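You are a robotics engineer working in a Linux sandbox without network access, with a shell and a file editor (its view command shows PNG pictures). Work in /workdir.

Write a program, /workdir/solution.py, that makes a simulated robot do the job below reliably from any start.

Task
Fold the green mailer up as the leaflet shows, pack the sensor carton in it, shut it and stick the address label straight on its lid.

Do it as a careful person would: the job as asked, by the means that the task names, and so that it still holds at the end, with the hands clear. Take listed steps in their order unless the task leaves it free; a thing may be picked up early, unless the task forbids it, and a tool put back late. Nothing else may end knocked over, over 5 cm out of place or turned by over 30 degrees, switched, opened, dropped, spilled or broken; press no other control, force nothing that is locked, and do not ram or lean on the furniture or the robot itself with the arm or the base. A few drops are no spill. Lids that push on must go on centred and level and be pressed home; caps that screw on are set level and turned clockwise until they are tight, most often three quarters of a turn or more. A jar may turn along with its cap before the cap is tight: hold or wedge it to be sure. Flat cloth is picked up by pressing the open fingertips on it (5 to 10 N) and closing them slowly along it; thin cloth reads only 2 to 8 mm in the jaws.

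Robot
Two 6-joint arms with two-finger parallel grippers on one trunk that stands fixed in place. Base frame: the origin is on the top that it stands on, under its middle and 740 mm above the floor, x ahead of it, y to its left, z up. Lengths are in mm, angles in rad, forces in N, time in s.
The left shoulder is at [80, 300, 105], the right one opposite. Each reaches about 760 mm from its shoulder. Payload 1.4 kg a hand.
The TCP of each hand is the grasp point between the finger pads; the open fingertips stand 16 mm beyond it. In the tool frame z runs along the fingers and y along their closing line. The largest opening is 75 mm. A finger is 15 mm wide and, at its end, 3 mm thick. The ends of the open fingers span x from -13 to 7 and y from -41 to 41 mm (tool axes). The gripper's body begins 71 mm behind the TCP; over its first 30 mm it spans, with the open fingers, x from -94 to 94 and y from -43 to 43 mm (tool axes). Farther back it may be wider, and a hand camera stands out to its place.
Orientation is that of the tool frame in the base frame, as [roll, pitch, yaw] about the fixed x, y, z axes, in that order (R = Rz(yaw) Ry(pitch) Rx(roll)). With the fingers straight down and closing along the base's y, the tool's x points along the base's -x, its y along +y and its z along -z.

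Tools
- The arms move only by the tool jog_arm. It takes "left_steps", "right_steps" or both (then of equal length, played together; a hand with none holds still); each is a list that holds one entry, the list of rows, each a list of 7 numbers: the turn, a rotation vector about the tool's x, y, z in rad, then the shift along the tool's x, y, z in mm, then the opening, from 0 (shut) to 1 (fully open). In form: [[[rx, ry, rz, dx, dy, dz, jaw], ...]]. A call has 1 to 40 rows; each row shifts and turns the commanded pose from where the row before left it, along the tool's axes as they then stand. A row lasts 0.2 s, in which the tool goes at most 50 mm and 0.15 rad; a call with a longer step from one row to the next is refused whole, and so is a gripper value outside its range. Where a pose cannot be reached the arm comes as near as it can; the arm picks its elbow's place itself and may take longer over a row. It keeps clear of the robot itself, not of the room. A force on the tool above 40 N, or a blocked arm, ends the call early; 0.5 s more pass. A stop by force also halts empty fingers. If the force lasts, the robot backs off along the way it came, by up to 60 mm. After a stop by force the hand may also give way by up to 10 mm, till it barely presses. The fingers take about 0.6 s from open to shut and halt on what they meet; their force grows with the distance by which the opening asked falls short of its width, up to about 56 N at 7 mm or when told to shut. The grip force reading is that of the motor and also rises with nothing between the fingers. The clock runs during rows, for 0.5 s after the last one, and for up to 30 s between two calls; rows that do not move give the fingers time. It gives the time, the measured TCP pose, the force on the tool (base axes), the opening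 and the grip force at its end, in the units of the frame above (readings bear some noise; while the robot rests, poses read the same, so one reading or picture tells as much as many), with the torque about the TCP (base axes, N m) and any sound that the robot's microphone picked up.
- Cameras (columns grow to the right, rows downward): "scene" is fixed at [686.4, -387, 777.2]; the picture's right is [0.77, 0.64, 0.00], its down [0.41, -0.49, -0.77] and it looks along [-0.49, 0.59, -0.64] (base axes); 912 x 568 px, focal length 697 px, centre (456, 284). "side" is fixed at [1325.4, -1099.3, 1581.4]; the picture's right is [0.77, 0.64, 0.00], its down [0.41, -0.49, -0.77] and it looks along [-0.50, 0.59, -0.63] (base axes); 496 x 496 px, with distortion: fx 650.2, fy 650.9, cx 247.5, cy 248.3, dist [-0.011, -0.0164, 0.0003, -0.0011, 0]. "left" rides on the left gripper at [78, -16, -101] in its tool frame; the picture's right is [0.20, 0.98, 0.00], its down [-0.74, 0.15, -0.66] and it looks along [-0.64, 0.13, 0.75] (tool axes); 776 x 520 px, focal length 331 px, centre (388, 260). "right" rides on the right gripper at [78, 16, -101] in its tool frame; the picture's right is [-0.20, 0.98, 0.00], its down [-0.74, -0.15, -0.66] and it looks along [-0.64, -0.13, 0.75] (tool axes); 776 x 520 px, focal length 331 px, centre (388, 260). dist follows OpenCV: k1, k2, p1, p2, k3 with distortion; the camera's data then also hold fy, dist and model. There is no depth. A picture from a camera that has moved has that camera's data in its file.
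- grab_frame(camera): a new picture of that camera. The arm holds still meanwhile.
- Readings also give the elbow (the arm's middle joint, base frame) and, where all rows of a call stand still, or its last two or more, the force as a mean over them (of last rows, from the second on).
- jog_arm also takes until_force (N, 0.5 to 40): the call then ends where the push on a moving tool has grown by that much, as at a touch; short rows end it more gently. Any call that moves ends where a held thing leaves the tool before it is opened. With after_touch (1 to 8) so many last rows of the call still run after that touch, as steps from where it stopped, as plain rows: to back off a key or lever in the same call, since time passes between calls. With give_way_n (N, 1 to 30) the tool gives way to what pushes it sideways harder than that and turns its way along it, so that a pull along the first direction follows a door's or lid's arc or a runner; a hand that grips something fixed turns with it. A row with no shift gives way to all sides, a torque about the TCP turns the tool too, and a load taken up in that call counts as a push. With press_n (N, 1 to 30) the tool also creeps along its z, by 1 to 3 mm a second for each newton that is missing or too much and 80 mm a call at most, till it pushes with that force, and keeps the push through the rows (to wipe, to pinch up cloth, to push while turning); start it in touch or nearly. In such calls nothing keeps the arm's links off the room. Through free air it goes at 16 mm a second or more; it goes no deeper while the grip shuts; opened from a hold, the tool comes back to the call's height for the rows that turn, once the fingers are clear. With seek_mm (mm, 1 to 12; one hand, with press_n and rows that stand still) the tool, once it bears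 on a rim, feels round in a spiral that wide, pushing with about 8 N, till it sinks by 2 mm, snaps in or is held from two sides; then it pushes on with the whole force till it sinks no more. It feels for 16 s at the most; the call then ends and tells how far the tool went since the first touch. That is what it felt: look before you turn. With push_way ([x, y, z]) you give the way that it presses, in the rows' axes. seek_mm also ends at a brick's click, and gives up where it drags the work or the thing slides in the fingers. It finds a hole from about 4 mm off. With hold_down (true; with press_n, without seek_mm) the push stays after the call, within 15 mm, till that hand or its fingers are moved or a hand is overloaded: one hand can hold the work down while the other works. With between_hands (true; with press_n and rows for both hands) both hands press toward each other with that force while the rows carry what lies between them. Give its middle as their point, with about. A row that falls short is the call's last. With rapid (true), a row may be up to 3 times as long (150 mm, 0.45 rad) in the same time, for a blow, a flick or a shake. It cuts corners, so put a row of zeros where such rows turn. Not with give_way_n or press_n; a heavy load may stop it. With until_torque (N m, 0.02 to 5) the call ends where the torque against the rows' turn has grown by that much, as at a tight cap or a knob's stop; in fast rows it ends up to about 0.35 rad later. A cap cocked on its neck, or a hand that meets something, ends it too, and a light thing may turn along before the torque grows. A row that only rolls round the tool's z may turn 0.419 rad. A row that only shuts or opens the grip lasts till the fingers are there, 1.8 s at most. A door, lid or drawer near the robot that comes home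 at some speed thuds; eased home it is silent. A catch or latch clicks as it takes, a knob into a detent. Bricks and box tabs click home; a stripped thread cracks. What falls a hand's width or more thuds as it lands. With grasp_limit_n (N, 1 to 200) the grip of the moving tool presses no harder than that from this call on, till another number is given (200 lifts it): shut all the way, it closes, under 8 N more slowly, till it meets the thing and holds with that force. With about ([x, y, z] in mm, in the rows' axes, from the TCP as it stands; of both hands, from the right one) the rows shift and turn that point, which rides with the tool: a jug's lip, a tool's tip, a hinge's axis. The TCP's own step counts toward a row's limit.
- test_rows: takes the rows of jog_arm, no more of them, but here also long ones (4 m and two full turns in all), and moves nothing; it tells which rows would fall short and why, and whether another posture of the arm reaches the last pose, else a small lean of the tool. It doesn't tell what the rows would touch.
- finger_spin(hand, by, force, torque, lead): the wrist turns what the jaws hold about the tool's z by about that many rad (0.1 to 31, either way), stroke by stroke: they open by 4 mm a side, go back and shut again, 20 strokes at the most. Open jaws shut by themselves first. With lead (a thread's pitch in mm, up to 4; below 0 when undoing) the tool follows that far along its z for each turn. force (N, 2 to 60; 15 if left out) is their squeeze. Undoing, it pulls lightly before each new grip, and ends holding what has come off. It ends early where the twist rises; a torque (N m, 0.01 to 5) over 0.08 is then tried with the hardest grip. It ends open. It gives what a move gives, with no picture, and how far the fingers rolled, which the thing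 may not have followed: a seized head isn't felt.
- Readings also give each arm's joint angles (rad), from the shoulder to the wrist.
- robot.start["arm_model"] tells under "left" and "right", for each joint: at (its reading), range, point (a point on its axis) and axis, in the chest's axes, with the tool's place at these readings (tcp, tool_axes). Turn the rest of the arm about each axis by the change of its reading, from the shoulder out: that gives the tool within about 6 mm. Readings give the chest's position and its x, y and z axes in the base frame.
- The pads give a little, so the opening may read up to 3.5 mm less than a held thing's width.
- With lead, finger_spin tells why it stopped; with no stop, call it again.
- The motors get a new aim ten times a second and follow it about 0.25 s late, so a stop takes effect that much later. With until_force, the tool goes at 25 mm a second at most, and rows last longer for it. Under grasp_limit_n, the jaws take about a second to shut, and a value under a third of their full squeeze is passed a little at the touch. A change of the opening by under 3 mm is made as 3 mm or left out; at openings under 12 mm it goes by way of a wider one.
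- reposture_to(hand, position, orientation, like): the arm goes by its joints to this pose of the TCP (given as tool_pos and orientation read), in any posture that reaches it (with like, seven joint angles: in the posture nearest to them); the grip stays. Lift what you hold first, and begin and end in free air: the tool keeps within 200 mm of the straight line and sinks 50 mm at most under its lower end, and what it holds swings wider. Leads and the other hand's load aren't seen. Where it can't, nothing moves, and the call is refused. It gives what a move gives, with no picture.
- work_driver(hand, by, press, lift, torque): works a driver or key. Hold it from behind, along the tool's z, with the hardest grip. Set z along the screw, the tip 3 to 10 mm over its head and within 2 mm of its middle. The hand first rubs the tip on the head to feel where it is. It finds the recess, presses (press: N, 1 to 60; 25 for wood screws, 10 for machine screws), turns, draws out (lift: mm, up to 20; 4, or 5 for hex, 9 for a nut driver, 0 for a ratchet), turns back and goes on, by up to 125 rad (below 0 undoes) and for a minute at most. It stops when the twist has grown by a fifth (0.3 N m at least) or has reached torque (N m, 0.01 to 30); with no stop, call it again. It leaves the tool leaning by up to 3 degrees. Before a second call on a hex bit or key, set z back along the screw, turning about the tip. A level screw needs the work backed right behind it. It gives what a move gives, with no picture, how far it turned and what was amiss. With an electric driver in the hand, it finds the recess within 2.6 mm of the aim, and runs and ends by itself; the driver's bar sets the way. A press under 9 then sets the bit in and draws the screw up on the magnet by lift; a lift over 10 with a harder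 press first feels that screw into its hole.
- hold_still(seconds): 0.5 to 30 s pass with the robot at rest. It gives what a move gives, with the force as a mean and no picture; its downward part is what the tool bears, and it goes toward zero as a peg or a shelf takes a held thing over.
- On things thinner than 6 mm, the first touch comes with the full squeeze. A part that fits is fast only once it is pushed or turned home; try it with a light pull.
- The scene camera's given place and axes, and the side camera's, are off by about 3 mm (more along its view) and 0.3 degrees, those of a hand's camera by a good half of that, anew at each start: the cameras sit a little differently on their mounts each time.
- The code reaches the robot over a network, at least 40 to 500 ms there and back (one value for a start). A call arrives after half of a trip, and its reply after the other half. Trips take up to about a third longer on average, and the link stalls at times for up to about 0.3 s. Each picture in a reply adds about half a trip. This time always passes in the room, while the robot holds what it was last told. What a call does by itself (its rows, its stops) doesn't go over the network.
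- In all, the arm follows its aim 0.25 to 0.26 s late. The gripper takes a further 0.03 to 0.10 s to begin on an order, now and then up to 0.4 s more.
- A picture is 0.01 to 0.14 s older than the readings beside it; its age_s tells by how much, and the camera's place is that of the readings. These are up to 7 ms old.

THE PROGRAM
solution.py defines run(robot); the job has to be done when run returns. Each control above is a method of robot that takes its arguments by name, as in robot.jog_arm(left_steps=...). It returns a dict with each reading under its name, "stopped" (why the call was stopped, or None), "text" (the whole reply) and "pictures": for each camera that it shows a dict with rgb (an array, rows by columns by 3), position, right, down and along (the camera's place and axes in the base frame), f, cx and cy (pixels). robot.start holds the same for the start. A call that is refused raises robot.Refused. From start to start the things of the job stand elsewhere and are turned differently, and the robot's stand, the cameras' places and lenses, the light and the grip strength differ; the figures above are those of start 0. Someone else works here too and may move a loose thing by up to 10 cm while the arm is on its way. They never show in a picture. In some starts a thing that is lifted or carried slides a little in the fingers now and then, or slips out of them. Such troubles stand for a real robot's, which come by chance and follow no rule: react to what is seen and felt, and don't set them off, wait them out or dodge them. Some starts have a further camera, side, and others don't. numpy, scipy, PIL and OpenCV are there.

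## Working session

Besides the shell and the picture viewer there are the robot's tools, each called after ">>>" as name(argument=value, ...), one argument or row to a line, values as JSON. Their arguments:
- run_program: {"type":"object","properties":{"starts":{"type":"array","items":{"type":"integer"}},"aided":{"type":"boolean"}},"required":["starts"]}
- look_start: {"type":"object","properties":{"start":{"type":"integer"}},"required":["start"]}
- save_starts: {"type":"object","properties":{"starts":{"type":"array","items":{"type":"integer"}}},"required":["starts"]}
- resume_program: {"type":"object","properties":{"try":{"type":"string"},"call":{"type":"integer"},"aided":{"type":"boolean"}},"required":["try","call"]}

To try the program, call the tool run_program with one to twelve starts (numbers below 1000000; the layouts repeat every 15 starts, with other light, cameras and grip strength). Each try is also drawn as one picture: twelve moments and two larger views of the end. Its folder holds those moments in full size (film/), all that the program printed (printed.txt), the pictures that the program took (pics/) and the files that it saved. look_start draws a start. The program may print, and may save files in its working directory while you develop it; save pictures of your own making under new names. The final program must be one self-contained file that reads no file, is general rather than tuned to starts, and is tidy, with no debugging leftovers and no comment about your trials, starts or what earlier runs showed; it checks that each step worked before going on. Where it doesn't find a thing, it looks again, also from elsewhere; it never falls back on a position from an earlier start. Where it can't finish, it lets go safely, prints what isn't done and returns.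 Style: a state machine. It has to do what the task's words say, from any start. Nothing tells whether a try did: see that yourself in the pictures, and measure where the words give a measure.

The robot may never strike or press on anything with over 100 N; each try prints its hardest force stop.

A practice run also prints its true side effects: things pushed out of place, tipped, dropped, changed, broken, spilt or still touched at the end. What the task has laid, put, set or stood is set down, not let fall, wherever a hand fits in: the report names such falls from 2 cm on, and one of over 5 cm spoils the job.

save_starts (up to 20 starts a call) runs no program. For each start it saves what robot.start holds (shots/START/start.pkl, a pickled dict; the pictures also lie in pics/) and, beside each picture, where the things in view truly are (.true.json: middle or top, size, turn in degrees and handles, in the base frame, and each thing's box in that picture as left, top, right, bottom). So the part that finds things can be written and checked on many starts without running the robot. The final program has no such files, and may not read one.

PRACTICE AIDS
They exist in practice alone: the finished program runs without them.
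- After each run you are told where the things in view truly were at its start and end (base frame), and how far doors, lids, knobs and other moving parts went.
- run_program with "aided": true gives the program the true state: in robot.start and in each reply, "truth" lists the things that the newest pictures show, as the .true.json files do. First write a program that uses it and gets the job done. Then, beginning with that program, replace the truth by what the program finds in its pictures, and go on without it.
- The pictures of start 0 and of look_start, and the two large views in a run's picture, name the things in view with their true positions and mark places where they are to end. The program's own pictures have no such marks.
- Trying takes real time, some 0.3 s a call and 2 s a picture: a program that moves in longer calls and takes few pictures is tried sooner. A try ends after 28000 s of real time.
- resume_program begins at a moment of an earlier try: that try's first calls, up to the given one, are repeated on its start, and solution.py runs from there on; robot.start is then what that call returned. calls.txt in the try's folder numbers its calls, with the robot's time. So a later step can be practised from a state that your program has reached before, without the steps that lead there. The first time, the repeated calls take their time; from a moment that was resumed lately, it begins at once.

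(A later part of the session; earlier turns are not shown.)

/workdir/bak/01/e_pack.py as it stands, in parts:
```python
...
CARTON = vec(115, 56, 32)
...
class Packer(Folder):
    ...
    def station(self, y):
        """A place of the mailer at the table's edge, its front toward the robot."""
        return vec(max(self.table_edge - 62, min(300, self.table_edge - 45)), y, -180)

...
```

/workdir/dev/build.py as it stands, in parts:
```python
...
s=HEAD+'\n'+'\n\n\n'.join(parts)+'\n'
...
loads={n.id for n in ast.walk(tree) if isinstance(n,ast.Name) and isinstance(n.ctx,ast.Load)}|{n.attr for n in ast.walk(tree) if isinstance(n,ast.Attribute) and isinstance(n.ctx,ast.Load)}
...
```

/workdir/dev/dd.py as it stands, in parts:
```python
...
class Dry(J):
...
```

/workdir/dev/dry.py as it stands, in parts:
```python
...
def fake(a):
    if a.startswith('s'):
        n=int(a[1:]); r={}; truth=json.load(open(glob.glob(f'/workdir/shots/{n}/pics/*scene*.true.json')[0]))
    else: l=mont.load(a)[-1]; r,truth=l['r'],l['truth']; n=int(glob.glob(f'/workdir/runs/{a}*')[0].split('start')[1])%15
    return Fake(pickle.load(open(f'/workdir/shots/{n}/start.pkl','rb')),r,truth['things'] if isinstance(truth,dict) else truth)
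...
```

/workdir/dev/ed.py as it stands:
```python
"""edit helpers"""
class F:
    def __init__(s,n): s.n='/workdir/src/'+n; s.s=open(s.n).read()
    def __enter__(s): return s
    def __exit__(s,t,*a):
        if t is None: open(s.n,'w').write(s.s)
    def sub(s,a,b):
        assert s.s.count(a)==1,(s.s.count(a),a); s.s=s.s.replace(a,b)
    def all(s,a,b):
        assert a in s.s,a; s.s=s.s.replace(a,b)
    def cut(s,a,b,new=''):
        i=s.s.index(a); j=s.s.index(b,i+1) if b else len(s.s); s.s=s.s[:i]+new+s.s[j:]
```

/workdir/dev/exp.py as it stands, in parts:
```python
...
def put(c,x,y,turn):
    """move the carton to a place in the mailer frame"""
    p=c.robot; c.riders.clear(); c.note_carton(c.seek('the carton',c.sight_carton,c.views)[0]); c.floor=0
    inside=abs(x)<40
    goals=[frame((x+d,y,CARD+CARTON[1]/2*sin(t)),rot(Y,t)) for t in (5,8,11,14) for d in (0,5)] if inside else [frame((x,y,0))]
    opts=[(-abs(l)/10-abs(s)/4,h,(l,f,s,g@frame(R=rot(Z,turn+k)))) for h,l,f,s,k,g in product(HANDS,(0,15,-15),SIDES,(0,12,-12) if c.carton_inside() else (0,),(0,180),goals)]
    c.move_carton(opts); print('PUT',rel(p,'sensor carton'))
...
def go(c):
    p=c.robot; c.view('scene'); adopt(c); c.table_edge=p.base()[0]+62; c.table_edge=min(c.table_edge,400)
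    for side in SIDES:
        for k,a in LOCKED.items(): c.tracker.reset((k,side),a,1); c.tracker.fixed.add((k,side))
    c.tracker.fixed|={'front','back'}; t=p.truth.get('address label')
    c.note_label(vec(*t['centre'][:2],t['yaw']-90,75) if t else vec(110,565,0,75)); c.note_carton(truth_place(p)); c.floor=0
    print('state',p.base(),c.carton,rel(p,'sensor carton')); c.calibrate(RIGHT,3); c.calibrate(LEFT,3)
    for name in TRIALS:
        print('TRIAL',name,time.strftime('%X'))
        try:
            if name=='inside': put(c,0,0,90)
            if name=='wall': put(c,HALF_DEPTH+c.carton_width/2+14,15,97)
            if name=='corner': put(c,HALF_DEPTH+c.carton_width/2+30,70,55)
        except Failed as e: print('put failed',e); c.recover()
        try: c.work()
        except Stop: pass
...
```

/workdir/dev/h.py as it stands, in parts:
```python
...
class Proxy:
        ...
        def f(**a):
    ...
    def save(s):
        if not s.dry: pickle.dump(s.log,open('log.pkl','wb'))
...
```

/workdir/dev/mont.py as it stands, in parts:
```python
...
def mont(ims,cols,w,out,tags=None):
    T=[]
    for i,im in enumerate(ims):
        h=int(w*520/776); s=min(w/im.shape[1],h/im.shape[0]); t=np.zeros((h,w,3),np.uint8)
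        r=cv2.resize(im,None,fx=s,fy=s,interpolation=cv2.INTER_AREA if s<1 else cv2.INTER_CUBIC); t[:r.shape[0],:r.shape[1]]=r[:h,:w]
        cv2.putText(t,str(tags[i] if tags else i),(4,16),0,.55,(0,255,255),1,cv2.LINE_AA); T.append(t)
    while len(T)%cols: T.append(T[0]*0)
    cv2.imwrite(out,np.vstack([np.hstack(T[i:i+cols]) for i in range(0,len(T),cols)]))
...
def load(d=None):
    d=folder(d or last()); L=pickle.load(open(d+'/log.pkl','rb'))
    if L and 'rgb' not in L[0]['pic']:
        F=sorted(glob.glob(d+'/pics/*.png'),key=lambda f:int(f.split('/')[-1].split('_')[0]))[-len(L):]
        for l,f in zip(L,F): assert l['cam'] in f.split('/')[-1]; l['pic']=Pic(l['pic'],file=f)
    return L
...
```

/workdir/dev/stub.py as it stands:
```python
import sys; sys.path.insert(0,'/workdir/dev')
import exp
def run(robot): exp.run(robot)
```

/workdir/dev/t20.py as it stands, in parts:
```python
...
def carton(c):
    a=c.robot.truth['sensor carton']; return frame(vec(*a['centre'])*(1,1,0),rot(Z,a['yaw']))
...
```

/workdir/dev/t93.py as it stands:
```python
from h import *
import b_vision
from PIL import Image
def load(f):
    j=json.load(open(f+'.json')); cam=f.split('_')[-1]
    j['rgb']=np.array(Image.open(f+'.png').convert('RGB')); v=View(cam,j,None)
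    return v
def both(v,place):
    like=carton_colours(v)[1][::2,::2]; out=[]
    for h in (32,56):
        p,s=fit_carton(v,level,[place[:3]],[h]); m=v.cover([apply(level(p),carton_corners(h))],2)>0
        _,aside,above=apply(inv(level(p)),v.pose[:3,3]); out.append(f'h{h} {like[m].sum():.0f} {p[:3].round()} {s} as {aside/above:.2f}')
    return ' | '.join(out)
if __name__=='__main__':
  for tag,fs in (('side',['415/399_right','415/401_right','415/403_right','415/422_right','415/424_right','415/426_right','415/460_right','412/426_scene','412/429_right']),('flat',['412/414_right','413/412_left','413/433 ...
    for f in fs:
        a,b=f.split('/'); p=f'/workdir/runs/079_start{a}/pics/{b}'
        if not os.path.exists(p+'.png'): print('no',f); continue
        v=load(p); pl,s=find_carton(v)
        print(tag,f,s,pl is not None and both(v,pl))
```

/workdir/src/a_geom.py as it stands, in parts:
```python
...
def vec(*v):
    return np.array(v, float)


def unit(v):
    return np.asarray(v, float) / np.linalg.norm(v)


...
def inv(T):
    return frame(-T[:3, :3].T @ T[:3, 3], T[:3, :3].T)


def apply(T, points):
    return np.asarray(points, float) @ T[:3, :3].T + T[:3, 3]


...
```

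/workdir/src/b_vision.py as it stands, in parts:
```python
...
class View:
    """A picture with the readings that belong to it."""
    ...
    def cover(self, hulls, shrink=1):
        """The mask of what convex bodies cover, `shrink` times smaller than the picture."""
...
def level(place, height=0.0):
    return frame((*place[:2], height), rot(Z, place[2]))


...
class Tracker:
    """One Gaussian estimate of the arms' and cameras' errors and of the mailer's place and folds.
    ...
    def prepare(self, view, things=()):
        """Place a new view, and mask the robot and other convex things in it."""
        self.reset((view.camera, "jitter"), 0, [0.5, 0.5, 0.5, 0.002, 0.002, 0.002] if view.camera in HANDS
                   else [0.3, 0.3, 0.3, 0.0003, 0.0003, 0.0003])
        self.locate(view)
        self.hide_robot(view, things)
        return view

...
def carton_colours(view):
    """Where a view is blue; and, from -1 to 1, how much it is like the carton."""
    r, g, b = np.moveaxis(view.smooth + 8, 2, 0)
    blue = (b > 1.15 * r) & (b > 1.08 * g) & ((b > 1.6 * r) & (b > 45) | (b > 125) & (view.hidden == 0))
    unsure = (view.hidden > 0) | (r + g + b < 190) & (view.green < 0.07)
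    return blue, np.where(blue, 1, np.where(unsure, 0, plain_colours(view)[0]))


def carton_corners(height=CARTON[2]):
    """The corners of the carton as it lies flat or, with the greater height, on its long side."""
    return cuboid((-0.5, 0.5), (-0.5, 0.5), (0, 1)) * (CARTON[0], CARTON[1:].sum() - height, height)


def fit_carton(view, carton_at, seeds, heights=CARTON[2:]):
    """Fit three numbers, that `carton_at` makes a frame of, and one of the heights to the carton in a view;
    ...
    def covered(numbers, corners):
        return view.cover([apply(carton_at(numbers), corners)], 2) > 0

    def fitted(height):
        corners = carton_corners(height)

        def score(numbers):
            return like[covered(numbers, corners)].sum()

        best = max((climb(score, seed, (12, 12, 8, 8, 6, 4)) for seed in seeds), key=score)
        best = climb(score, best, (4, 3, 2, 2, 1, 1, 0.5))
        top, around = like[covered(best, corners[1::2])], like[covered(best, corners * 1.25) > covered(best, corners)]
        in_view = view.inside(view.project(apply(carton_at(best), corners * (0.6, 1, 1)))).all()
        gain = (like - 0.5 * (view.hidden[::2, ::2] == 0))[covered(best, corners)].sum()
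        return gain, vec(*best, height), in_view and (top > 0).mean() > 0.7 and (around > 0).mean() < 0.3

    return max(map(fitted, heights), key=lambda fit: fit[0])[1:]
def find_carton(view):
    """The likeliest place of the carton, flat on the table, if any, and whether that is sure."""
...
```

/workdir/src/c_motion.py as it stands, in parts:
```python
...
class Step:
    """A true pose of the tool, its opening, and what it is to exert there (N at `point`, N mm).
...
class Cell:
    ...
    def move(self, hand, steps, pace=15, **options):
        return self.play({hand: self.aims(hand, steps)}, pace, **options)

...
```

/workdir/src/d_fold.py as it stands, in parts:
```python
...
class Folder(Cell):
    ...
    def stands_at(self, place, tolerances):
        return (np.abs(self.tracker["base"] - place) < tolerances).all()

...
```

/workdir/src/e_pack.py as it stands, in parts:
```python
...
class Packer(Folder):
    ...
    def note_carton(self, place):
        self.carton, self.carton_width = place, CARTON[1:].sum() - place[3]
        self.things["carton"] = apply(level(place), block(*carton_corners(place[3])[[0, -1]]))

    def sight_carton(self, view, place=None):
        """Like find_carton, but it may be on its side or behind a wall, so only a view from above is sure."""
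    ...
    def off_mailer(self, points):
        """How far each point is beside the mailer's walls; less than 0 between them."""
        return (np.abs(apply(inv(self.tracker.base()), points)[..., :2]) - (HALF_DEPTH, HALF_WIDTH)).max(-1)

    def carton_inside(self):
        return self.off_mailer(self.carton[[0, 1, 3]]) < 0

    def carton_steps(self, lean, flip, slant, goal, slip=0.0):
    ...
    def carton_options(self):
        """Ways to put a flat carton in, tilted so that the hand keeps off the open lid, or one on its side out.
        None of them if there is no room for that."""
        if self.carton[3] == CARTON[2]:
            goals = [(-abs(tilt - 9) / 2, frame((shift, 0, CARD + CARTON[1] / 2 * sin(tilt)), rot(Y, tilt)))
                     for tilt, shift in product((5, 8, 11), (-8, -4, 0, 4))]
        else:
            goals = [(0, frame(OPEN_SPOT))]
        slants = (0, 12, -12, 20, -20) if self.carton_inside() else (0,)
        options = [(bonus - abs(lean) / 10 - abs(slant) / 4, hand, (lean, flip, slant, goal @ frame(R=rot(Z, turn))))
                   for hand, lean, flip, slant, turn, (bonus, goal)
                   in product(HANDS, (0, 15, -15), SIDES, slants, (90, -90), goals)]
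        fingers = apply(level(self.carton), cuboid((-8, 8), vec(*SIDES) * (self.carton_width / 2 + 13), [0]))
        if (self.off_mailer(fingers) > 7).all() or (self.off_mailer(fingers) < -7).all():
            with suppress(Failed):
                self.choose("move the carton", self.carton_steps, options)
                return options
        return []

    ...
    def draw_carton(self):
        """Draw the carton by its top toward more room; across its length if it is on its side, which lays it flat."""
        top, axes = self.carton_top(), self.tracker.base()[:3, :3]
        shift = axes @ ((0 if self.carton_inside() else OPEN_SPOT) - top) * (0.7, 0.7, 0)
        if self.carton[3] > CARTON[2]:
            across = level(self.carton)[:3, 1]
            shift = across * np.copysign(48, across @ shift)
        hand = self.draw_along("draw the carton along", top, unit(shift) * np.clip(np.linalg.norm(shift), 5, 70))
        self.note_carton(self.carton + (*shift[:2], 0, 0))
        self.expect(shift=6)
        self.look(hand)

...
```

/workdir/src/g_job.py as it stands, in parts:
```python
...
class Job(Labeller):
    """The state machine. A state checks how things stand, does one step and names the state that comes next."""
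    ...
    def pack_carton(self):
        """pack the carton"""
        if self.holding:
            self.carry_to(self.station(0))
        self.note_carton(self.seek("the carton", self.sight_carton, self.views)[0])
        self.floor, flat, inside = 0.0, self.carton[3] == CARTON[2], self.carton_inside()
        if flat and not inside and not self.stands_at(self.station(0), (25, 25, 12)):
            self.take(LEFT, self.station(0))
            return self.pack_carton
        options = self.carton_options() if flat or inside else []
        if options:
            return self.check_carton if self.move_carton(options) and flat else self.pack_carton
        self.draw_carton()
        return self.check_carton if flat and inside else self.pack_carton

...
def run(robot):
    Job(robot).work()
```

```bash
cd /workdir/dev; export OMP_NUM_THREADS=1; cat > t96.py <<'P'
import dd,exp,dry
from dj import *
class DX(exp.X):
    view=dd.Dry.view; look=dd.Dry.look; sight_carton=dd.Dry.sight_carton
    def seek(s,what,f,v): return s.carton,None
    def carry(s,hand,steps,pace): steps and s.move(hand,[Step(t.pose) for t in steps],pace)
    def draw_carton(s): super().draw_carton(); s.note_carton(vec(*s.carton[:3],32))
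    def trace_state(s,state):
        if state.__name__=='fold_flaps': s.note_carton(s.carton)
        super().trace_state(state)
Tracker.hide_robot=lambda *v:0; e_pack.fit_carton=lambda v,at,seeds,h:(seeds[0],True)
exp.X=DX; f=dry.fake('s7'); exp.truth_place=lambda p:vec(165,-185,112,56); Proxy.base=lambda s:vec(336,0,-180)
Proxy.angles=lambda s:{'front':89,'back':90,'lid':-4}
exp.run(f)
P
timeout 200 python3 t96.py 2>&1 | cut -c1-170 | tail -40
```

```text
== pack_carton call 456 t 0 carton [191. 125.  16.] yaw -89 tilt 0 z [0.0, 32.0] | [ 336.    0. -180.]
  draw the carton along (-90,50,180) l [86.4 31.2 97. ] F[-0.  0. -0.] gap 2.4/0 
== pack_carton call 459 t 0 carton [191. 125.  16.] yaw -89 tilt 0 z [0.0, 32.0] | [ 336.    0. -180.]
     l (((97.5,-46),-30,1),) -51:link2 -64:link2 -64:link2 10:rootA/t- 9:rootA/t-
     l (((97.5,-38),-30,1),) -50:link2 -65:link2 -65:link2 . .
     l (((97.5,-38),-37,1),) -58:link2 -61:link2 -61:link2 11:rootA/i- 11:rootA/t-
     l (((97.5,-46),-37,1),) -59:link2 -61:link2 -61:link2 5:rootA/i- 5:rootA/i-
Trying again to pack the carton: found no room to take the mailer.
== pack_carton call 464 t 0 carton [191. 125.  16.] yaw -89 tilt 0 z [0.0, 32.0] | [ 336.    0. -180.]
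     l (((97.5,-46),-30,1),) -51:link2 -64:link2 -64:link2 10:rootA/t- 9:rootA/t-
     l (((97.5,-38),-30,1),) -50:link2 -65:link2 -65:link2 . .
     l (((97.5,-38),-37,1),) -58:link2 -61:link2 -61:link2 11:rootA/i- 11:rootA/t-
     l (((97.5,-46),-37,1),) -59:link2 -61:link2 -61:link2 5:rootA/i- 5:rootA/i-
Trying again to pack the carton: found no room to take the mailer.
== pack_carton call 468 t 0 carton [191. 125.  16.] yaw -89 tilt 0 z [0.0, 32.0] | [ 336.    0. -180.]
     l (((97.5,-46),-30,1),) -51:link2 -64:link2 -64:link2 10:rootA/t- 9:rootA/t-
     l (((97.5,-38),-30,1),) -50:link2 -65:link2 -65:link2 . .
     l (((97.5,-38),-37,1),) -58:link2 -61:link2 -61:link2 11:rootA/i- 11:rootA/t-
     l (((97.5,-46),-37,1),) -59:link2 -61:link2 -61:link2 5:rootA/i- 5:rootA/i-
Trying again to pack the carton: found no room to take the mailer.
== pack_carton call 472 t 0 carton [191. 125.  16.] yaw -89 tilt 0 z [0.0, 32.0] | [ 336.    0. -180.]
     l (((97.5,-46),-30,1),) -51:link2 -64:link2 -64:link2 10:rootA/t- 9:rootA/t-
     l (((97.5,-38),-30,1),) -50:link2 -65:link2 -65:link2 . .
     l (((97.5,-38),-37,1),) -58:link2 -61:link2 -61:link2 11:rootA/i- 11:rootA/t-
     l (((97.5,-46),-37,1),) -59:link2 -61:link2 -61:link2 5:rootA/i- 5:rootA/i-
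Trying again to pack the carton: found no room to take the mailer.
== pack_carton call 476 t 0 carton [191. 125.  16.] yaw -89 tilt 0 z [0.0, 32.0] | [ 336.    0. -180.]
     l (((97.5,-46),-30,1),) -51:link2 -64:link2 -64:link2 10:rootA/t- 9:rootA/t-
     l (((97.5,-38),-30,1),) -50:link2 -65:link2 -65:link2 . .
     l (((97.5,-38),-37,1),) -58:link2 -61:link2 -61:link2 11:rootA/i- 11:rootA/t-
     l (((97.5,-46),-37,1),) -59:link2 -61:link2 -61:link2 5:rootA/i- 5:rootA/i-
Trying again to pack the carton: found no room to take the mailer.
== pack_carton call 480 t 0 carton [191. 125.  16.] yaw -89 tilt 0 z [0.0, 32.0] | [ 336.    0. -180.]
     l (((97.5,-46),-30,1),) -51:link2 -64:link2 -64:link2 10:rootA/t- 9:rootA/t-
     l (((97.5,-38),-30,1),) -50:link2 -65:link2 -65:link2 . .
     l (((97.5,-38),-37,1),) -58:link2 -61:link2 -61:link2 11:rootA/i- 11:rootA/t-
     l (((97.5,-46),-37,1),) -59:link2 -61:link2 -61:link2 5:rootA/i- 5:rootA/i-
Trying again to pack the carton: found no room to take the mailer.
== pack_carton call 484 t 0 carton [191. 125.  16.] yaw -89 tilt 0 z [0.0, 32.0] | [ 336.    0. -180.]
Not done: could not pack the carton, nor do what comes after that.
```

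```bash
cd /workdir/dev; export OMP_NUM_THREADS=1; cat > /tmp/e1.py <<'P'
from ed import *
with F('g_job.py') as f:
    f.sub("""        self.floor, flat, inside = 0.0, self.carton[3] == CARTON[2], self.carton_inside()
        if flat and not inside and not self.stands_at(self.station(0), (25, 25, 12)):
""","""        self.floor, flat, inside = 0.0, self.carton[3] == CARTON[2], self.carton_off() < 0
        if flat and self.carton_off() > 70 and not self.stands_at(self.station(0), (25, 25, 12)):
""")
with F('e_pack.py') as f:
    f.sub("""    def carton_inside(self):
        return self.off_mailer(self.carton[[0, 1, 3]]) < 0
""","""    def carton_off(self):
        return self.off_mailer(self.carton[[0, 1, 3]])
""")
    f.all("self.carton_inside()","self.carton_off() < 0")
P
PYTHONPATH=.:$PYTHONPATH python3 /tmp/e1.py; sed -i "s/c.carton_inside()/c.carton_off()<0/; s/p=c.robot; c.view('scene'); adopt(c);/p=c.robot; c.view('scene'); b=p.base(); b[2]=b[2]%360-360; c.tracker.reset('base',b,[1,1,.6]); adopt(c); c.tracker.reset('base',b,[1,1,.6]);/" exp.py; timeout 200 python3 t96.py 2>&1 | cut -c1-150 | tail -40
```

```text
state [ 336.    0. -180.] [ 165. -185.  112.   56.] carton [191. 125.  16.] yaw -89 tilt 0 z [0.0, 32.0]
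TRIAL inside 15:40:39
  move the carton (0,-1,0,([[-0.,1.,0.2,0.],[-1.,-0.,0.,0.],[0.,-0.2,1.,9.8],[0.,0.,0.,1 r [171.1 185.   98. ] F[ 0. -0. -0.] gap 51.0/0 
  close (([165,-185,112,56.]),True) 
PUT carton [191. 125.  16.] yaw -89 tilt 0 z [0.0, 32.0]
== survey call 421 t 0 carton [191. 125.  16.] yaw -89 tilt 0 z [0.0, 32.0] | [ 336.    0. -180.]
== pack_carton call 421 t 0 carton [191. 125.  16.] yaw -89 tilt 0 z [0.0, 32.0] | [ 336.    0. -180.]
  move the carton (0,1,12,([[0,-1,0,160.],[1,0,0,40.],[0,0,1,0.],[0,0,0,1.]])) r [ 0.1  0.1 98. ] F[ 0. -0. -0.] gap 51.0/0 
  close (([336,0,-90,56.]),True) 
== pack_carton call 429 t 0 carton [191. 125.  16.] yaw -89 tilt 0 z [0.0, 32.0] | [ 336.    0. -180.]
  draw the carton along (90,70,180) l [160.   31.3 100.5] F[-0.  0. -0.] gap 2.4/0 
== pack_carton call 433 t 0 carton [191. 125.  16.] yaw -89 tilt 0 z [0.0, 32.0] | [ 336.    0. -180.]
  move the carton (0,1,0,([[0.,-1.,0.1,-4.],[1.,0.,0.,0.],[-0.,0.1,1.,6.9],[0.,0.,0.,1.] r [112.1  40.1  74. ] F[ 0. -0. -0.] gap 75.0/0 
  close (([224,-40,-90,32.]),True) 
== check_carton call 442 t 0 carton [191. 125.  16.] yaw -89 tilt 0 z [0.0, 32.0] | [ 336.    0. -180.]
== fold_flaps call 442 t 0 carton [191. 125.  16.] yaw -89 tilt 0 z [0.0, 32.0] | [ 336.    0. -180.]
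TRIAL wall 15:40:48
  move the carton (-15,1,0,([[-0.1,-1.,0.,98.5],[1.,-0.1,0.,15.],[0.,0.,1.,0.],[0.,0.,0. r [-3.9  0.1 74. ] F[ 0. -0. -0.] gap 75.0/0 
  close (([340,0,-90,32.]),True) 
PUT carton [191. 125.  16.] yaw -89 tilt 0 z [0.0, 32.0]
== survey call 450 t 0 carton [191. 125.  16.] yaw -89 tilt 0 z [0.0, 32.0] | [ 336.    0. -180.]
== pack_carton call 450 t 0 carton [191. 125.  16.] yaw -89 tilt 0 z [0.0, 32.0] | [ 336.    0. -180.]
  draw the carton along (-90,90,180) r [98.6 15.1 77. ] F[ 0. -0. -0.] gap 2.4/0 
== pack_carton call 453 t 0 carton [191. 125.  16.] yaw -89 tilt 0 z [0.0, 32.0] | [ 336.    0. -180.]
  move the carton (0,-1,0,([[0.,-1.,0.1,-4.],[1.,0.,0.,0.],[-0.,0.1,1.,6.9],[0.,0.,0.,1. l [141.5  32.4  74. ] F[-0.  0. -0.] gap 75.0/0 
  close (([194.4,-32.5,-90.,32.]),True) 
== check_carton call 462 t 0 carton [191. 125.  16.] yaw -89 tilt 0 z [0.0, 32.0] | [ 336.    0. -180.]
== fold_flaps call 462 t 0 carton [191. 125.  16.] yaw -89 tilt 0 z [0.0, 32.0] | [ 336.    0. -180.]
```

```bash
cd /workdir; cp dev/stub.py solution.py; cat dev/trial.txt
```

```text
inside wall
```

>>> resume_program(
  try="079_start412",
  call=401,
  aided=true,
)

```text
start 412: the program ran to its end; ended at 1141 s after 144 calls; force stops 0; side effects: none; picture: runs/080_start412/film.png
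truly, at the start (base frame, mm): green mailer middle [259.0, 301.0, 2.0], turned 81.0 degrees; sensor carton middle [145.0, -125.0, 16.0], turned 91.0 degrees; green mailer inside top [255.0, 301.0, 3.0], turned 81.0 degrees; address label middle [127.0, 544.0, 75.0], turned 91.0 degrees; green mailer front wall middle [343.0, 287.0, 2.0], turned to 0.0 degrees (shut 90.0, open 0.0); green mailer right front ear middle [359.0, 396.0, 2.0], turned to -0.0 degrees (shut 90.0, open 0.0); green mailer left front ear middle [325.0, 179.0, 2.0], turned to -0.0 degrees (shut 90.0, open 0.0); green mailer right outer wall middle [277.0, 417.0, 2.0], turned to -0.0 degrees (shut 90.0, open 0.0); green mailer right wall top middle [282.0, 449.0, 2.0], turned to 0.0 degrees (shut 90.0, open 0.0); green mailer left outer wall middle [240.0, 184.0, 2.0], turned to -0.0 degrees (shut 90.0, open 0.0); green mailer right inner wall middle [287.0, 480.0, 2.0], turned to 0.0 degrees (shut 90.0, open 0.0); green mailer left wall top middle [235.0, 152.0, 2.0], turned to 0.0 degrees (shut 90.0, open 0.0); green mailer back wall middle [174.0, 314.0, 2.0], turned to -0.0 degrees (shut 90.0, open 0.0); green mailer right back ear middle [193.0, 422.0, 2.0], turned to 0.0 degrees (shut 90.0, open 0.0); green mailer left inner wall middle [230.0, 121.0, 2.0], turned to 0.0 degrees (shut 90.0, open 0.0); green mailer left back ear middle [158.0, 205.0, 2.0], turned to 0.0 degrees (shut 90.0, open 0.0)
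truly, at the end (base frame, mm): green mailer middle [350.0, 9.0, 2.0], turned -89.0 degrees; sensor carton middle [354.0, 10.0, 19.0], turned 91.0 degrees; green mailer inside top [354.0, 9.0, 3.0], turned -89.0 degrees; address label middle [127.0, 544.0, 75.0], turned 91.0 degrees; green mailer lid middle [407.0, 10.0, 115.0], turned to 0.4 degrees (shut 90.0, open 0.0); green mailer front wall middle [294.0, 7.0, 30.0], turned to 90.1 degrees (shut 90.0, open 0.0); green mailer right wall top middle [352.0, -76.0, 60.0], turned to 82.1 degrees (shut 90.0, open 0.0); green mailer back wall middle [407.0, 10.0, 31.0], turned to 89.6 degrees (shut 90.0, open 0.0); green mailer left wall top middle [348.0, 94.0, 60.0], turned to 80.6 degrees (shut 90.0, open 0.0); green mailer right inner wall middle [352.0, -73.0, 32.0], turned to 97.1 degrees (shut 90.0, open 0.0); green mailer tuck flap middle [407.0, 10.0, 195.0], turned to 0.0 degrees (shut 90.0, open 0.0); green mailer right outer wall middle [352.0, -80.0, 31.0], turned to 89.6 degrees (shut 90.0, open 0.0); green mailer right front ear middle [321.0, -77.0, 29.0], turned to 89.5 degrees (shut 90.0, open 0.0); green mailer right lid wing middle [410.0, -88.0, 115.0], turned to 0.3 degrees (shut 90.0, open 0.0); green mailer left inner wall middle [348.0, 90.0, 32.0], turned to 98.6 degrees (shut 90.0, open 0.0); green mailer right back ear middle [384.0, -76.0, 29.0], turned to 89.5 degrees (shut 90.0, open 0.0)
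truly, parts that move: green mailer front wall turns from 90 (shut) to 0 (open) degrees: 0 at the start, 0 to 139.4 on the way, 90.1 at the end; green mailer right front ear turns from 90 (shut) to 0 (open) degrees: -0 at the start, -6.7 to 160.6 on the way, 89.5 at the end; green mailer left front ear turns from 90 (shut) to 0 (open) degrees: -0 at the start, -6.7 to 158.2 on the way, 89.5 at the end; green mailer right outer wall turns from 90 (shut) to 0 (open) degrees: -0 at the start, -0.1 to 90.2 on the way, 89.6 at the end; green mailer right wall top turns from 90 (shut) to 0 (open) degrees: 0 at the start, -0.1 to 98.3 on the way, 82.1 at the end; green mailer left outer wall turns from 90 (shut) to 0 (open) degrees: -0 at the start, -0 to 90.4 on the way, 89.6 at the end; green mailer right inner wall turns from 90 (shut) to 0 (open) degrees: 0 at the start, 0 to 106.6 on the way, 97.1 at the end; green mailer left wall top turns from 90 (shut) to 0 (open) degrees: 0 at the start, -0.1 to 98.2 on the way, 80.6 at the end
```

```bash
cd /workdir; python3 dev/build.py | tail -8; cp solution.py /tmp/new_solution.py; cp bak/08/solution.py solution.py; cut -c1-200 runs/080_start412/trace.txt
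```

```text
undefined set() lines 2685 False
state [ 340.    7. -180.] [ 165. -185.  112.   56.] carton [175. 192.  28.] yaw -68 tilt 90 z [0.0, 56.0]
   look 1 r 378/438 1s err [-0.1 -0.1  0. ]
   look 3 r 321/358 1s err [-0.5  0.5  0.1]
   look 5 r 442/476 1s err [-0.5  0.2  0.1]
   look 7 l 347/388 1s err [-0.8  0.   0.3]
   look 9 l 348/419 1s err [-0.8 -0.5  0.2]
   look 11 l 322/370 1s err [-0.9  0.6  0.1]
TRIAL inside 16:03:44
  found the carton right pics 13 14 [ 165.6 -183.2  112.    56. ] true ([165.0, -185.0, 28.0], 112.0)
   look 14 r 349/398 1s err [-0.8  0.6  0.1]
  move the carton (0,-1,0,([[-0.,1.,0.2,0.],[-1.,-0.,0.,0.],[0.,-0.2,1.,9.8],[0.,0.,0.,1 r [175.8 191.   97.4] F[1. 1. 0.] gap 50.8/0  | [ 340.    7. -180.] 0 c429
  close (([164.1,-184.2,112.,56.]),True_)  | [ 340.    7. -180.] 0 c429
   look 16 r 165/212 1s err [-0.8  0.5  0.1]
   look 18 r 202/248 1s err [-1.1  0.   0.1]
PUT carton [ 1.  0. 31.] yaw -90 tilt 90 z [3.0, 59.0]
== survey call 444 t 939 carton [ 1.  0. 31.] yaw -90 tilt 90 z [3.0, 59.0] | [ 340.    7. -180.]
== pack_carton call 444 t 939 carton [ 1.  0. 31.] yaw -90 tilt 90 z [3.0, 59.0] | [ 340.    7. -180.]
  found the carton right pics 20 20 [342.   10.8  89.   56. ] true ([339.0, 7.0, 31.0], 90.0)
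   look 20 r 182/226 1s err [-1.1 -0.7 -0. ]
  move the carton (0,-1,-20,([[0,1,0,160.],[-1,0,0,40.],[0,0,1,0.],[0,0,0,1.]])) r [  0.9  -7.1 101.6] F[-0.  1.  1.] gap 51.2/0  | [ 340.    7. -180.] 0 c447
  close (([341.5,9.3,89.,56.]),True_)  | [ 340.    7. -180.] 0 c447
   look 22 r 322/372 1s err [-2.   0.6  0.3]
   look 24 r 398/449 1s err [-0.8  0.1  0.2]
== pack_carton call 462 t 958 carton [171.  39.  28.] yaw -89 tilt 90 z [0.0, 56.0] | [ 342.    7. -180.]
  found the carton right pics 26 26 [170.3 -31.8  91.   56. ] true ([171.0, -32.0, 28.0], 91.0)
   look 26 r 291/333 1s err [-0.8 -0.  -0.1]
  draw the carton along (0,90,0) r [173.6  36.8 100.4] F[-0.  0.  0.] gap 13.9/0  | [ 342.    7. -180.] 0 c465
   look 28 r 351/396 1s err [-1.4 -0.3 -0.1]
== pack_carton call 470 t 972 carton [108.  36.  28.] yaw -89 tilt 90 z [0.0, 56.0] | [ 342.    7. -180.]
  found the carton right pics 30 30 [232.8 -28.9  90.5  56. ] true ([234.0, -29.0, 28.0], 91.0)
   look 30 l 342/387 1s err [-1.3 -0.6 -0.1]
  draw the carton along (90,70,180) l [105.8  22.2  98.6] F[1. 0. 0.] gap 0.0/39  | [ 342.    7. -180.] 0 c474
   look 32 l 339/380 1s err [-0.7 -0.7  0.3]
== pack_carton call 479 t 995 carton [137.  31.  16.] yaw -98 tilt 0 z [0.0, 32.0] | [ 342.    7. -180.]
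  found the carton left pics 34 34 [198.5 -23.6  82.   56. ] true ([205.0, -24.0, 16.0], 82.0)
   look 34 l 346/389 1s err [-0.7 -0.6  0.2]
  draw the carton along (90,70,180) l [144.8  17.9  97. ] F[ 0. -0.  0.] gap 0.0/39  | [ 342.    7. -180.] 0 c482
   look 36 l 341/382 1s err [-0.8 -0.8  0.3]
== pack_carton call 487 t 1006 carton [137.  31.  16.] yaw -98 tilt 0 z [0.0, 32.0] | [ 342.    7. -180.]
  found the carton right pics 38 39 [200.3 -24.   82.5  32. ] true ([205.0, -24.0, 16.0], 82.0)
   look 39 r 271/332 1s err [-0.9  0.2  0.2]
  move the carton (0,-1,0,([[0.,1.,0.1,-4.],[-1.,0.,0.,0.],[-0.,-0.1,1.,6.9],[0.,0.,0.,1 r [144.2  30.4  75.1] F[-1. -1. -1.] gap 74.9/0  | [ 342.    7. -180.] 0 c493
  close (([203.8,-24.,82.5,32.]),True_)  | [ 342.    7. -180.] 0 c493
   look 41 r 125/165 1s err [-1.  -0.6  0.1]
   look 43 r 179/198 1s err [-1.4 -0.7 -0.1]
== check_carton call 506 t 1045 carton [-4.  0. 19.] yaw -91 tilt 0 z [3.0, 35.0] | [ 342.    7. -180.]
  found the carton right pics 45 45 [346.8   9.   89.   32. ] true ([346.0, 7.0, 19.0], 89.0)
== fold_flaps call 506 t 1045 carton [-4.  0. 19.] yaw -91 tilt 0 z [3.0, 35.0] | [ 342.    7. -180.]
TRIAL wall 16:07:25
  found the carton right pics 45 45 [346.8   9.   89.   32. ] true ([346.0, 7.0, 19.0], 89.0)
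   look 45 l 193/228 1s err [-1.2 -0.3 -0. ]
  move the carton (0,1,-12,([[0.1,1.,0.,98.5],[-1.,0.1,0.,15.],[0.,0.,1.,0.],[0.,0.,0.,1 l [-7.6 -5.5 75.6] F[-1.  1. -1.] gap 74.9/0  | [ 342.    7. -180.] 0 c512
  close (([346.8,4.5,89.,32.]),True_)  | [ 342.    7. -180.] 0 c512
   look 47 l 193/239 1s err [-1.1 -0.5  0. ]
   look 49 l 248/283 1s err [-0.7 -0.7  0.2]
PUT carton [109.3  16.1  16. ] yaw -83 tilt 0 z [0.0, 32.0]
== survey call 526 t 1090 carton [109.3  16.1  16. ] yaw -83 tilt 0 z [0.0, 32.0] | [ 350.    9. -179.]
== pack_carton call 526 t 1090 carton [109.3  16.1  16. ] yaw -83 tilt 0 z [0.0, 32.0] | [ 350.    9. -179.]
  found the carton left pics 51 51 [237.8  -7.4  97.   32. ] true ([241.0, -9.0, 16.0], 98.0)
   look 51 r 244/279 1s err [-0.4 -0.2  0.7]
  move the carton (0,-1,0,([[0.,1.,0.1,-4.],[-1.,0.,0.,0.],[-0.,-0.1,1.,6.9],[0.,0.,0.,1 r [114.5  11.8  76.2] F[ 1. -0.  0.] gap 74.9/0  | [ 350.    9. -179.] 0 c532
  close (([238.8,-9.4,98.,32.]),True_)  | [ 350.    9. -179.] 0 c532
   look 53 r 131/154 1s err [-0.4 -0.3  0.6]
   look 55 r 178/197 1s err [-1.  -0.8  0.1]
== check_carton call 545 t 1140 carton [-4.  -0.9 19. ] yaw -90 tilt 0 z [3.0, 35.0] | [ 350.    9. -179.]
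  found the carton right pics 57 57 [354.6  12.8  91.   32. ] true ([354.0, 10.0, 19.0], 91.0)
== fold_flaps call 545 t 1140 carton [-4.  -0.9 19. ] yaw -90 tilt 0 z [3.0, 35.0] | [ 350.    9. -179.]
```

```bash
cd /workdir/dev; export OMP_NUM_THREADS=1; sed -n 1,40p mont.py | head -40; python3 - <<'P'
import pickle,glob
L=pickle.load(open('/workdir/runs/080_start412/log.pkl','rb'))
print([(k,l['cam'],l['call']) for k,l in enumerate(L)][26:42])
print(sorted(f.split('/')[-1] for f in glob.glob('/workdir/runs/080_start412/pics/*.png'))[-40:])
P
```

```text
import sys,pickle,cv2,numpy as np,glob
def mont(ims,cols,w,out,tags=None):
    T=[]
    for i,im in enumerate(ims):
        h=int(w*520/776); s=min(w/im.shape[1],h/im.shape[0]); t=np.zeros((h,w,3),np.uint8)
        r=cv2.resize(im,None,fx=s,fy=s,interpolation=cv2.INTER_AREA if s<1 else cv2.INTER_CUBIC); t[:r.shape[0],:r.shape[1]]=r[:h,:w]
        cv2.putText(t,str(tags[i] if tags else i),(4,16),0,.55,(0,255,255),1,cv2.LINE_AA); T.append(t)
    while len(T)%cols: T.append(T[0]*0)
    cv2.imwrite(out,np.vstack([np.hstack(T[i:i+cols]) for i in range(0,len(T),cols)]))
def last(k=-1): return sorted(glob.glob('/workdir/runs/*'))[k]
class Pic(dict):
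    def __missing__(s,k): return cv2.imread(s['file'])[...,::-1].copy()
def folder(d): return d if d.startswith('/') else glob.glob('/workdir/runs/'+(d.replace('_','_start') if '_' in d and 'start' not in d else d+'*'))[0]
def load(d=None):
    d=folder(d or last()); L=pickle.load(open(d+'/log.pkl','rb'))
    if L and 'rgb' not in L[0]['pic']:
        F=sorted(glob.glob(d+'/pics/*.png'),key=lambda f:int(f.split('/')[-1].split('_')[0]))[-len(L):]
        for l,f in zip(L,F): assert l['cam'] in f.split('/')[-1]; l['pic']=Pic(l['pic'],file=f)
    return L
if __name__=='__main__':
    a=sys.argv[1:]; L=load(a[0] if a and a[0]!='-' else None)
    cols=int(a[1]) if len(a)>1 else 3; w=int(a[2]) if len(a)>2 else 500
    idx=eval(a[3]) if len(a)>3 else range(len(L))
    mont([np.ascontiguousarray(L[i]['pic']['rgb'][...,::-1]) for i in idx],cols,w,'/workdir/v/m.png',[f"{i} {L[i]['tag']}" for i in idx])
[(26, 'right', 464), (27, 'scene', 465), (28, 'right', 469), (29, 'scene', 470), (30, 'left', 473), (31, 'scene', 474), (32, 'left', 478), (33, 'scene', 479), (34, 'left', 481), (35, 'scene', 482), (36, 'left', 486), (37, 'scene', 487), (38, 'right', 490), (39, 'right', 492), (40, 'scene', 493), (41, 'right', 499)]
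['487_scene.png', '493_right.png', '494_scene.png', '496_right.png', '497_scene.png', '504_right.png', '505_scene.png', '511_right.png', '512_scene.png', '514_right.png', '515_scene.png', '519_right.png', '520_scene.png', '523_left.png', '524_scene.png', '528_left.png', '529_scene.png', '531_left.png', '532_scene.png', '536_left.png', '537_scene.png', '540_right.png', '542_right.png', '543_scene.png', '549_right.png', '550_scene.png', '555_right.png', '556_scene.png', '561_left.png', '562_scene.png', '568_left.png', '569_scene.png', '575_left.png', '576_scene.png', '581_right.png', '582_scene.png', '588_right.png', '589_scene.png', '594_right.png', '595_scene.png']
```

```bash
cd /workdir/dev; export OMP_NUM_THREADS=1; cat > t97.py <<'P'
from dj import *
import mont
from PIL import Image
L=mont.load('080'); model=pickle.load(open('/workdir/shots/7/start.pkl','rb'))
class R: start=model; Refused=Exception
c=Job(R); ims=[]
def state_after(k):
    for l in L[k+1:]:
        if 'before' in l: return pickle.loads(l['before'])
for k in (28,32,36):
    l=L[k]; x,P,*_=state_after(k); c.tracker.x,c.tracker.P=x.copy(),P.copy()
    v=View(l['cam'],{**l['pic'],'rgb':l['pic']['rgb']},l['r']); c.tracker.prepare(v)
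    pl,s=c.sight_carton(v); print(k,pl,s,[(t['centre'],t['yaw'],t['tilt']) for t in l['truth'] if 'carton' in t['name']])
    like=carton_colours(v)[1]; im=np.dstack([np.clip(-like,0,1)*200,np.clip(like,0,1)*200,v.hidden*120+40]).astype(np.uint8)
    for h,col in ((32,(255,255,255)),(56,(0,0,255))):
        p,s=fit_carton(v,level,[pl[:3]],[h]); m=v.cover([apply(level(p),carton_corners(h))]); print('  ',h,p,s,(like-.5*(v.hidden==0))[m>0].sum()/4,like[m>0].sum()/4)
        cv2.drawContours(im,cv2.findContours(m,0,1)[0],-1,col,1)
    ims.append(np.vstack([im[:400,130:630],v.rgb[:400,130:630]]))
Image.fromarray(np.hstack(ims)).save('/workdir/v/m.png')
P
python3 t97.py
```

```text
28 [232.2 -28.9  91.   56. ] True [([234.0, -29.0, 28.0], 91.0, 90)]
   32 [240.2 -29.4  97.   32. ] False -41.27119235356804 2550.603807646432
   56 [232.2 -28.9  91.   56. ] True 695.9498224258423 3199.5748224258423
32 [198.4 -24.   82.   56. ] True [([205.0, -24.0, 16.0], 82.0, 0)]
   32 [205.9 -26.   83.5  32. ] True 1550.8737826547585 4444.1237826547585
   56 [198.4 -24.   82.   56. ] True 1664.202349205967 4259.077349205967
36 [205.2 -26.1  82.   32. ] False [([205.0, -24.0, 16.0], 82.0, 0)]
   32 [205.2 -26.1  82.   32. ] True 983.6101980605818 3235.7351980605818
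   56 [194.7 -24.1  82.   56. ] True 968.2400007644392 3046.365000764439
```

View /workdir/v/m.png

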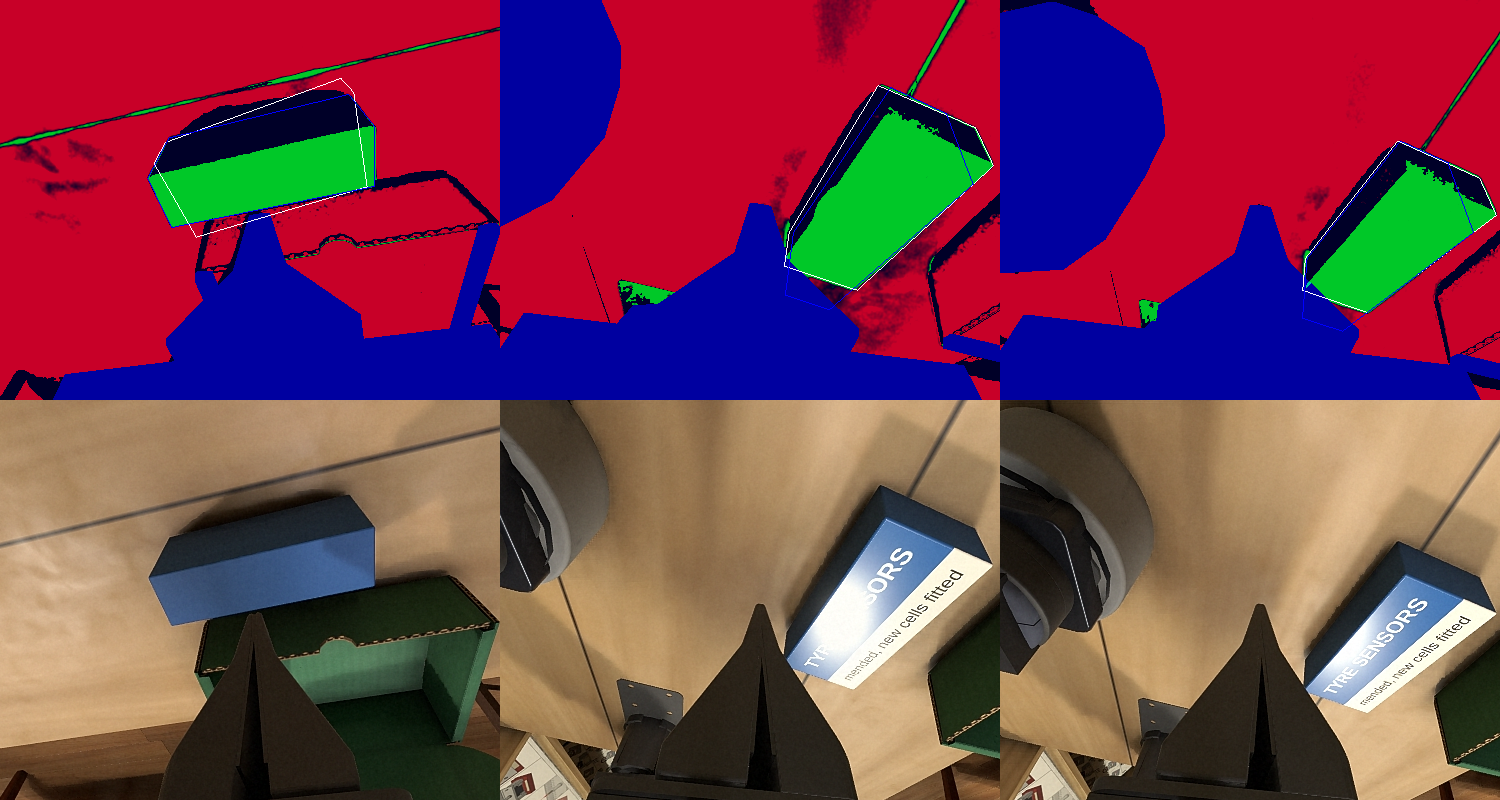

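```bash
cd /workdir/dev; export OMP_NUM_THREADS=1; cat > /tmp/e1.py <<'P'
from ed import *
with F('b_vision.py') as f:
    f.sub("""        gain = (like - 0.5 * (view.hidden[::2, ::2] == 0))[covered(best, corners)].sum()
""","""        gain = (like - 0.5 * (view.hidden[::2, ::2] == 0))[covered(best, corners)].sum()
        gain *= 1 if height == CARTON[2] else 0.8  # in doubt it lies flat
""")
with F('e_pack.py') as f:
    f.sub("""            shift = across * np.copysign(48, across @ shift)
""","""            shift = across * np.copysign(48, across @ shift)
            top += 7 * unit(shift) @ axes
""")
P
PYTHONPATH=.:$PYTHONPATH python3 /tmp/e1.py
cat > t98.py <<'P'
from t93 import *
def gains(v,pl):
    like=carton_colours(v)[1]; out=[]
    for h in (32,56):
        p,s=fit_carton(v,level,[pl[:3]],[h]); m=v.cover([apply(level(p),carton_corners(h))])>0; out.append((like-.5)[m].sum())
    return out
for d in sorted(glob.glob('/workdir/runs/07[89]_start*'))[int(sys.argv[1])::2]:
    out=[]
    for p in sorted(glob.glob(d+'/pics/*_left.png')+glob.glob(d+'/pics/*_right.png')):
        k=int(os.path.basename(p)[:3]); j=json.load(open(p[:-4]+'.json'))
        if not(300<k<480): continue
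        e,a=np.array(j['position']),np.array(j['along']); 
        if a[2]>-.6 or not(-30<e[0]<330 and -330<e[1]<120 and 130<e[2]<380): continue
        v=load(p[:-4]); 
        if carton_colours(v)[0].sum()<700: continue
        pl,s=find_carton(v)
        if pl is None: continue
        q,s=fit_carton(v,level,[pl[:3]],CARTON[1:]); _,aside,above=apply(inv(level(q)),e)
        if s and abs(aside)<.5*above and q[0]<290: g=gains(v,pl); out.append(f'{k}:{q[3]:.0f}({g[1]/g[0]:.2f},z{e[2]:.0f},a{abs(aside/above):.1f})')
    print(d[-3:],*out,flush=True)
P
(timeout 200 python3 t98.py 0 > /tmp/a.txt 2>&1 & timeout 200 python3 t98.py 1 > /tmp/b.txt 2>&1; wait); cat /tmp/a.txt /tmp/b.txt; python3 t97.py | grep -v '^ '
```

```text
400
402 393:32(0.53,z192,a0.1)
404
406 399:32(0.69,z252,a0.3) 401:32(0.56,z188,a0.1)
408
410 386:32(0.57,z194,a0.1)
412 412:32(0.72,z326,a0.3) 414:32(0.61,z189,a0.1)
414 428:32(0.58,z172,a0.1)
416 400:32(0.52,z192,a0.1)
418 375:32(0.64,z267,a0.1) 377:32(0.52,z192,a0.0) 396:32(0.61,z195,a0.1) 418:32(0.56,z194,a0.0)
420
422 341:32(0.72,z198,a0.5) 392:32(0.79,z171,a0.1)
401 401:32(0.56,z194,a0.1)
403 394:32(0.61,z270,a0.1) 396:32(0.52,z195,a0.1)
405
407 328:32(0.61,z197,a0.5) 378:32(0.74,z173,a0.1)
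409
411 408:32(0.78,z262,a0.3) 410:32(0.52,z190,a0.1)
413 431:32(0.76,z256,a0.3) 433:32(0.55,z194,a0.1) 453:32(0.73,z255,a0.3) 455:32(0.50,z193,a0.1)
415 401:56(1.21,z304,a0.0) 403:56(2.99,z188,a0.0) 419:56(-9.56,z259,a0.2) 422:56(0.06,z287,a0.4) 424:56(7.98,z304,a0.0) 426:56(-5.97,z299,a0.2) 428:56(-13.51,z279,a0.2) 430:56(-4.60,z282,a0.4) 458:56(0.08,z282,a0.3) 460:56(6.20,z329,a0.1) 462:56(5.44,z187,a0.1)
417
419 362:32(0.54,z198,a0.1)
421 394:32(0.72,z256,a0.3) 396:32(0.56,z189,a0.1)
423
28 [232.2 -28.9  91.   56. ] True [([234.0, -29.0, 28.0], 91.0, 90)]
32 [204.9 -25.5  82.   32. ] True [([205.0, -24.0, 16.0], 82.0, 0)]
36 [205.2 -26.1  82.   32. ] False [([205.0, -24.0, 16.0], 82.0, 0)]
```

```bash
cd /workdir/dev; export OMP_NUM_THREADS=1; sed -i 's/else 0.8  # in doubt it lies flat/else 0.87  # in doubt it lies flat/' ../src/b_vision.py; sed -e "s/sorted(glob.glob('\/workdir\/runs\/07\[89\]_start\*'))/[glob.glob(f'\/workdir\/runs\/07[89]_start{n}')[0] for n in (400,404,408,420,405,409,417,423)]/" -e 's/300<k<480/280<k<520/' -e 's/-330<e\[1\]<120/-630<e[1]<620/' -e 's/if s and abs(aside)<.5\*above and q\[0\]<290:/if q[0]<290 and abs(aside)<.7*above:/' -e 's/{k}:{q\[3\]:.0f}(/{k}:{q[3]:.0f}{"" if s else "?"}(/' t98.py > t99.py; (timeout 200 python3 t99.py 0 > /tmp/a.txt 2>&1 & timeout 200 python3 t99.py 1 > /tmp/b.txt 2>&1; wait); cat /tmp/a.txt /tmp/b.txt
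```

```text
400 333:32?(0.96,z194,a0.5)
408 351:32?(0.97,z201,a0.5) 361:32?(0.99,z204,a0.6)
405 290:32(0.72,z191,a0.6) 344:32?(0.93,z183,a0.7)
417 318:32?(0.95,z181,a0.5) 328:32?(0.97,z186,a0.7)
404 343:32?(0.97,z201,a0.6)
420 321:32?(0.97,z198,a0.6)
409 314:32?(0.97,z178,a0.6) 324:32?(0.97,z185,a0.7)
423 323:32?(0.96,z200,a0.5) 333:32?(0.96,z205,a0.7)
```

```bash
cd /workdir/dev; export OMP_NUM_THREADS=1; sed -i -e 's/a\[2\]>-.6/a[2]>-.35/' -e 's/abs(aside)<.7\*above/abs(aside)<.5*above/' t99.py; (timeout 200 python3 t99.py 0 > /tmp/a.txt 2>&1 & timeout 200 python3 t99.py 1 > /tmp/b.txt 2>&1; wait); cat /tmp/a.txt /tmp/b.txt
```

```text
400 384:32(0.73,z167,a0.1)
408 351:32?(0.97,z201,a0.5) 402:32(0.61,z171,a0.0)
405 394:32(0.58,z169,a0.1)
417 368:32(0.57,z168,a0.1)
404 394:32(0.71,z171,a0.1)
420 372:32(0.66,z171,a0.1)
409 365:32(0.68,z170,a0.1)
423 323:32?(0.96,z200,a0.5) 374:32(0.57,z167,a0.1)
```

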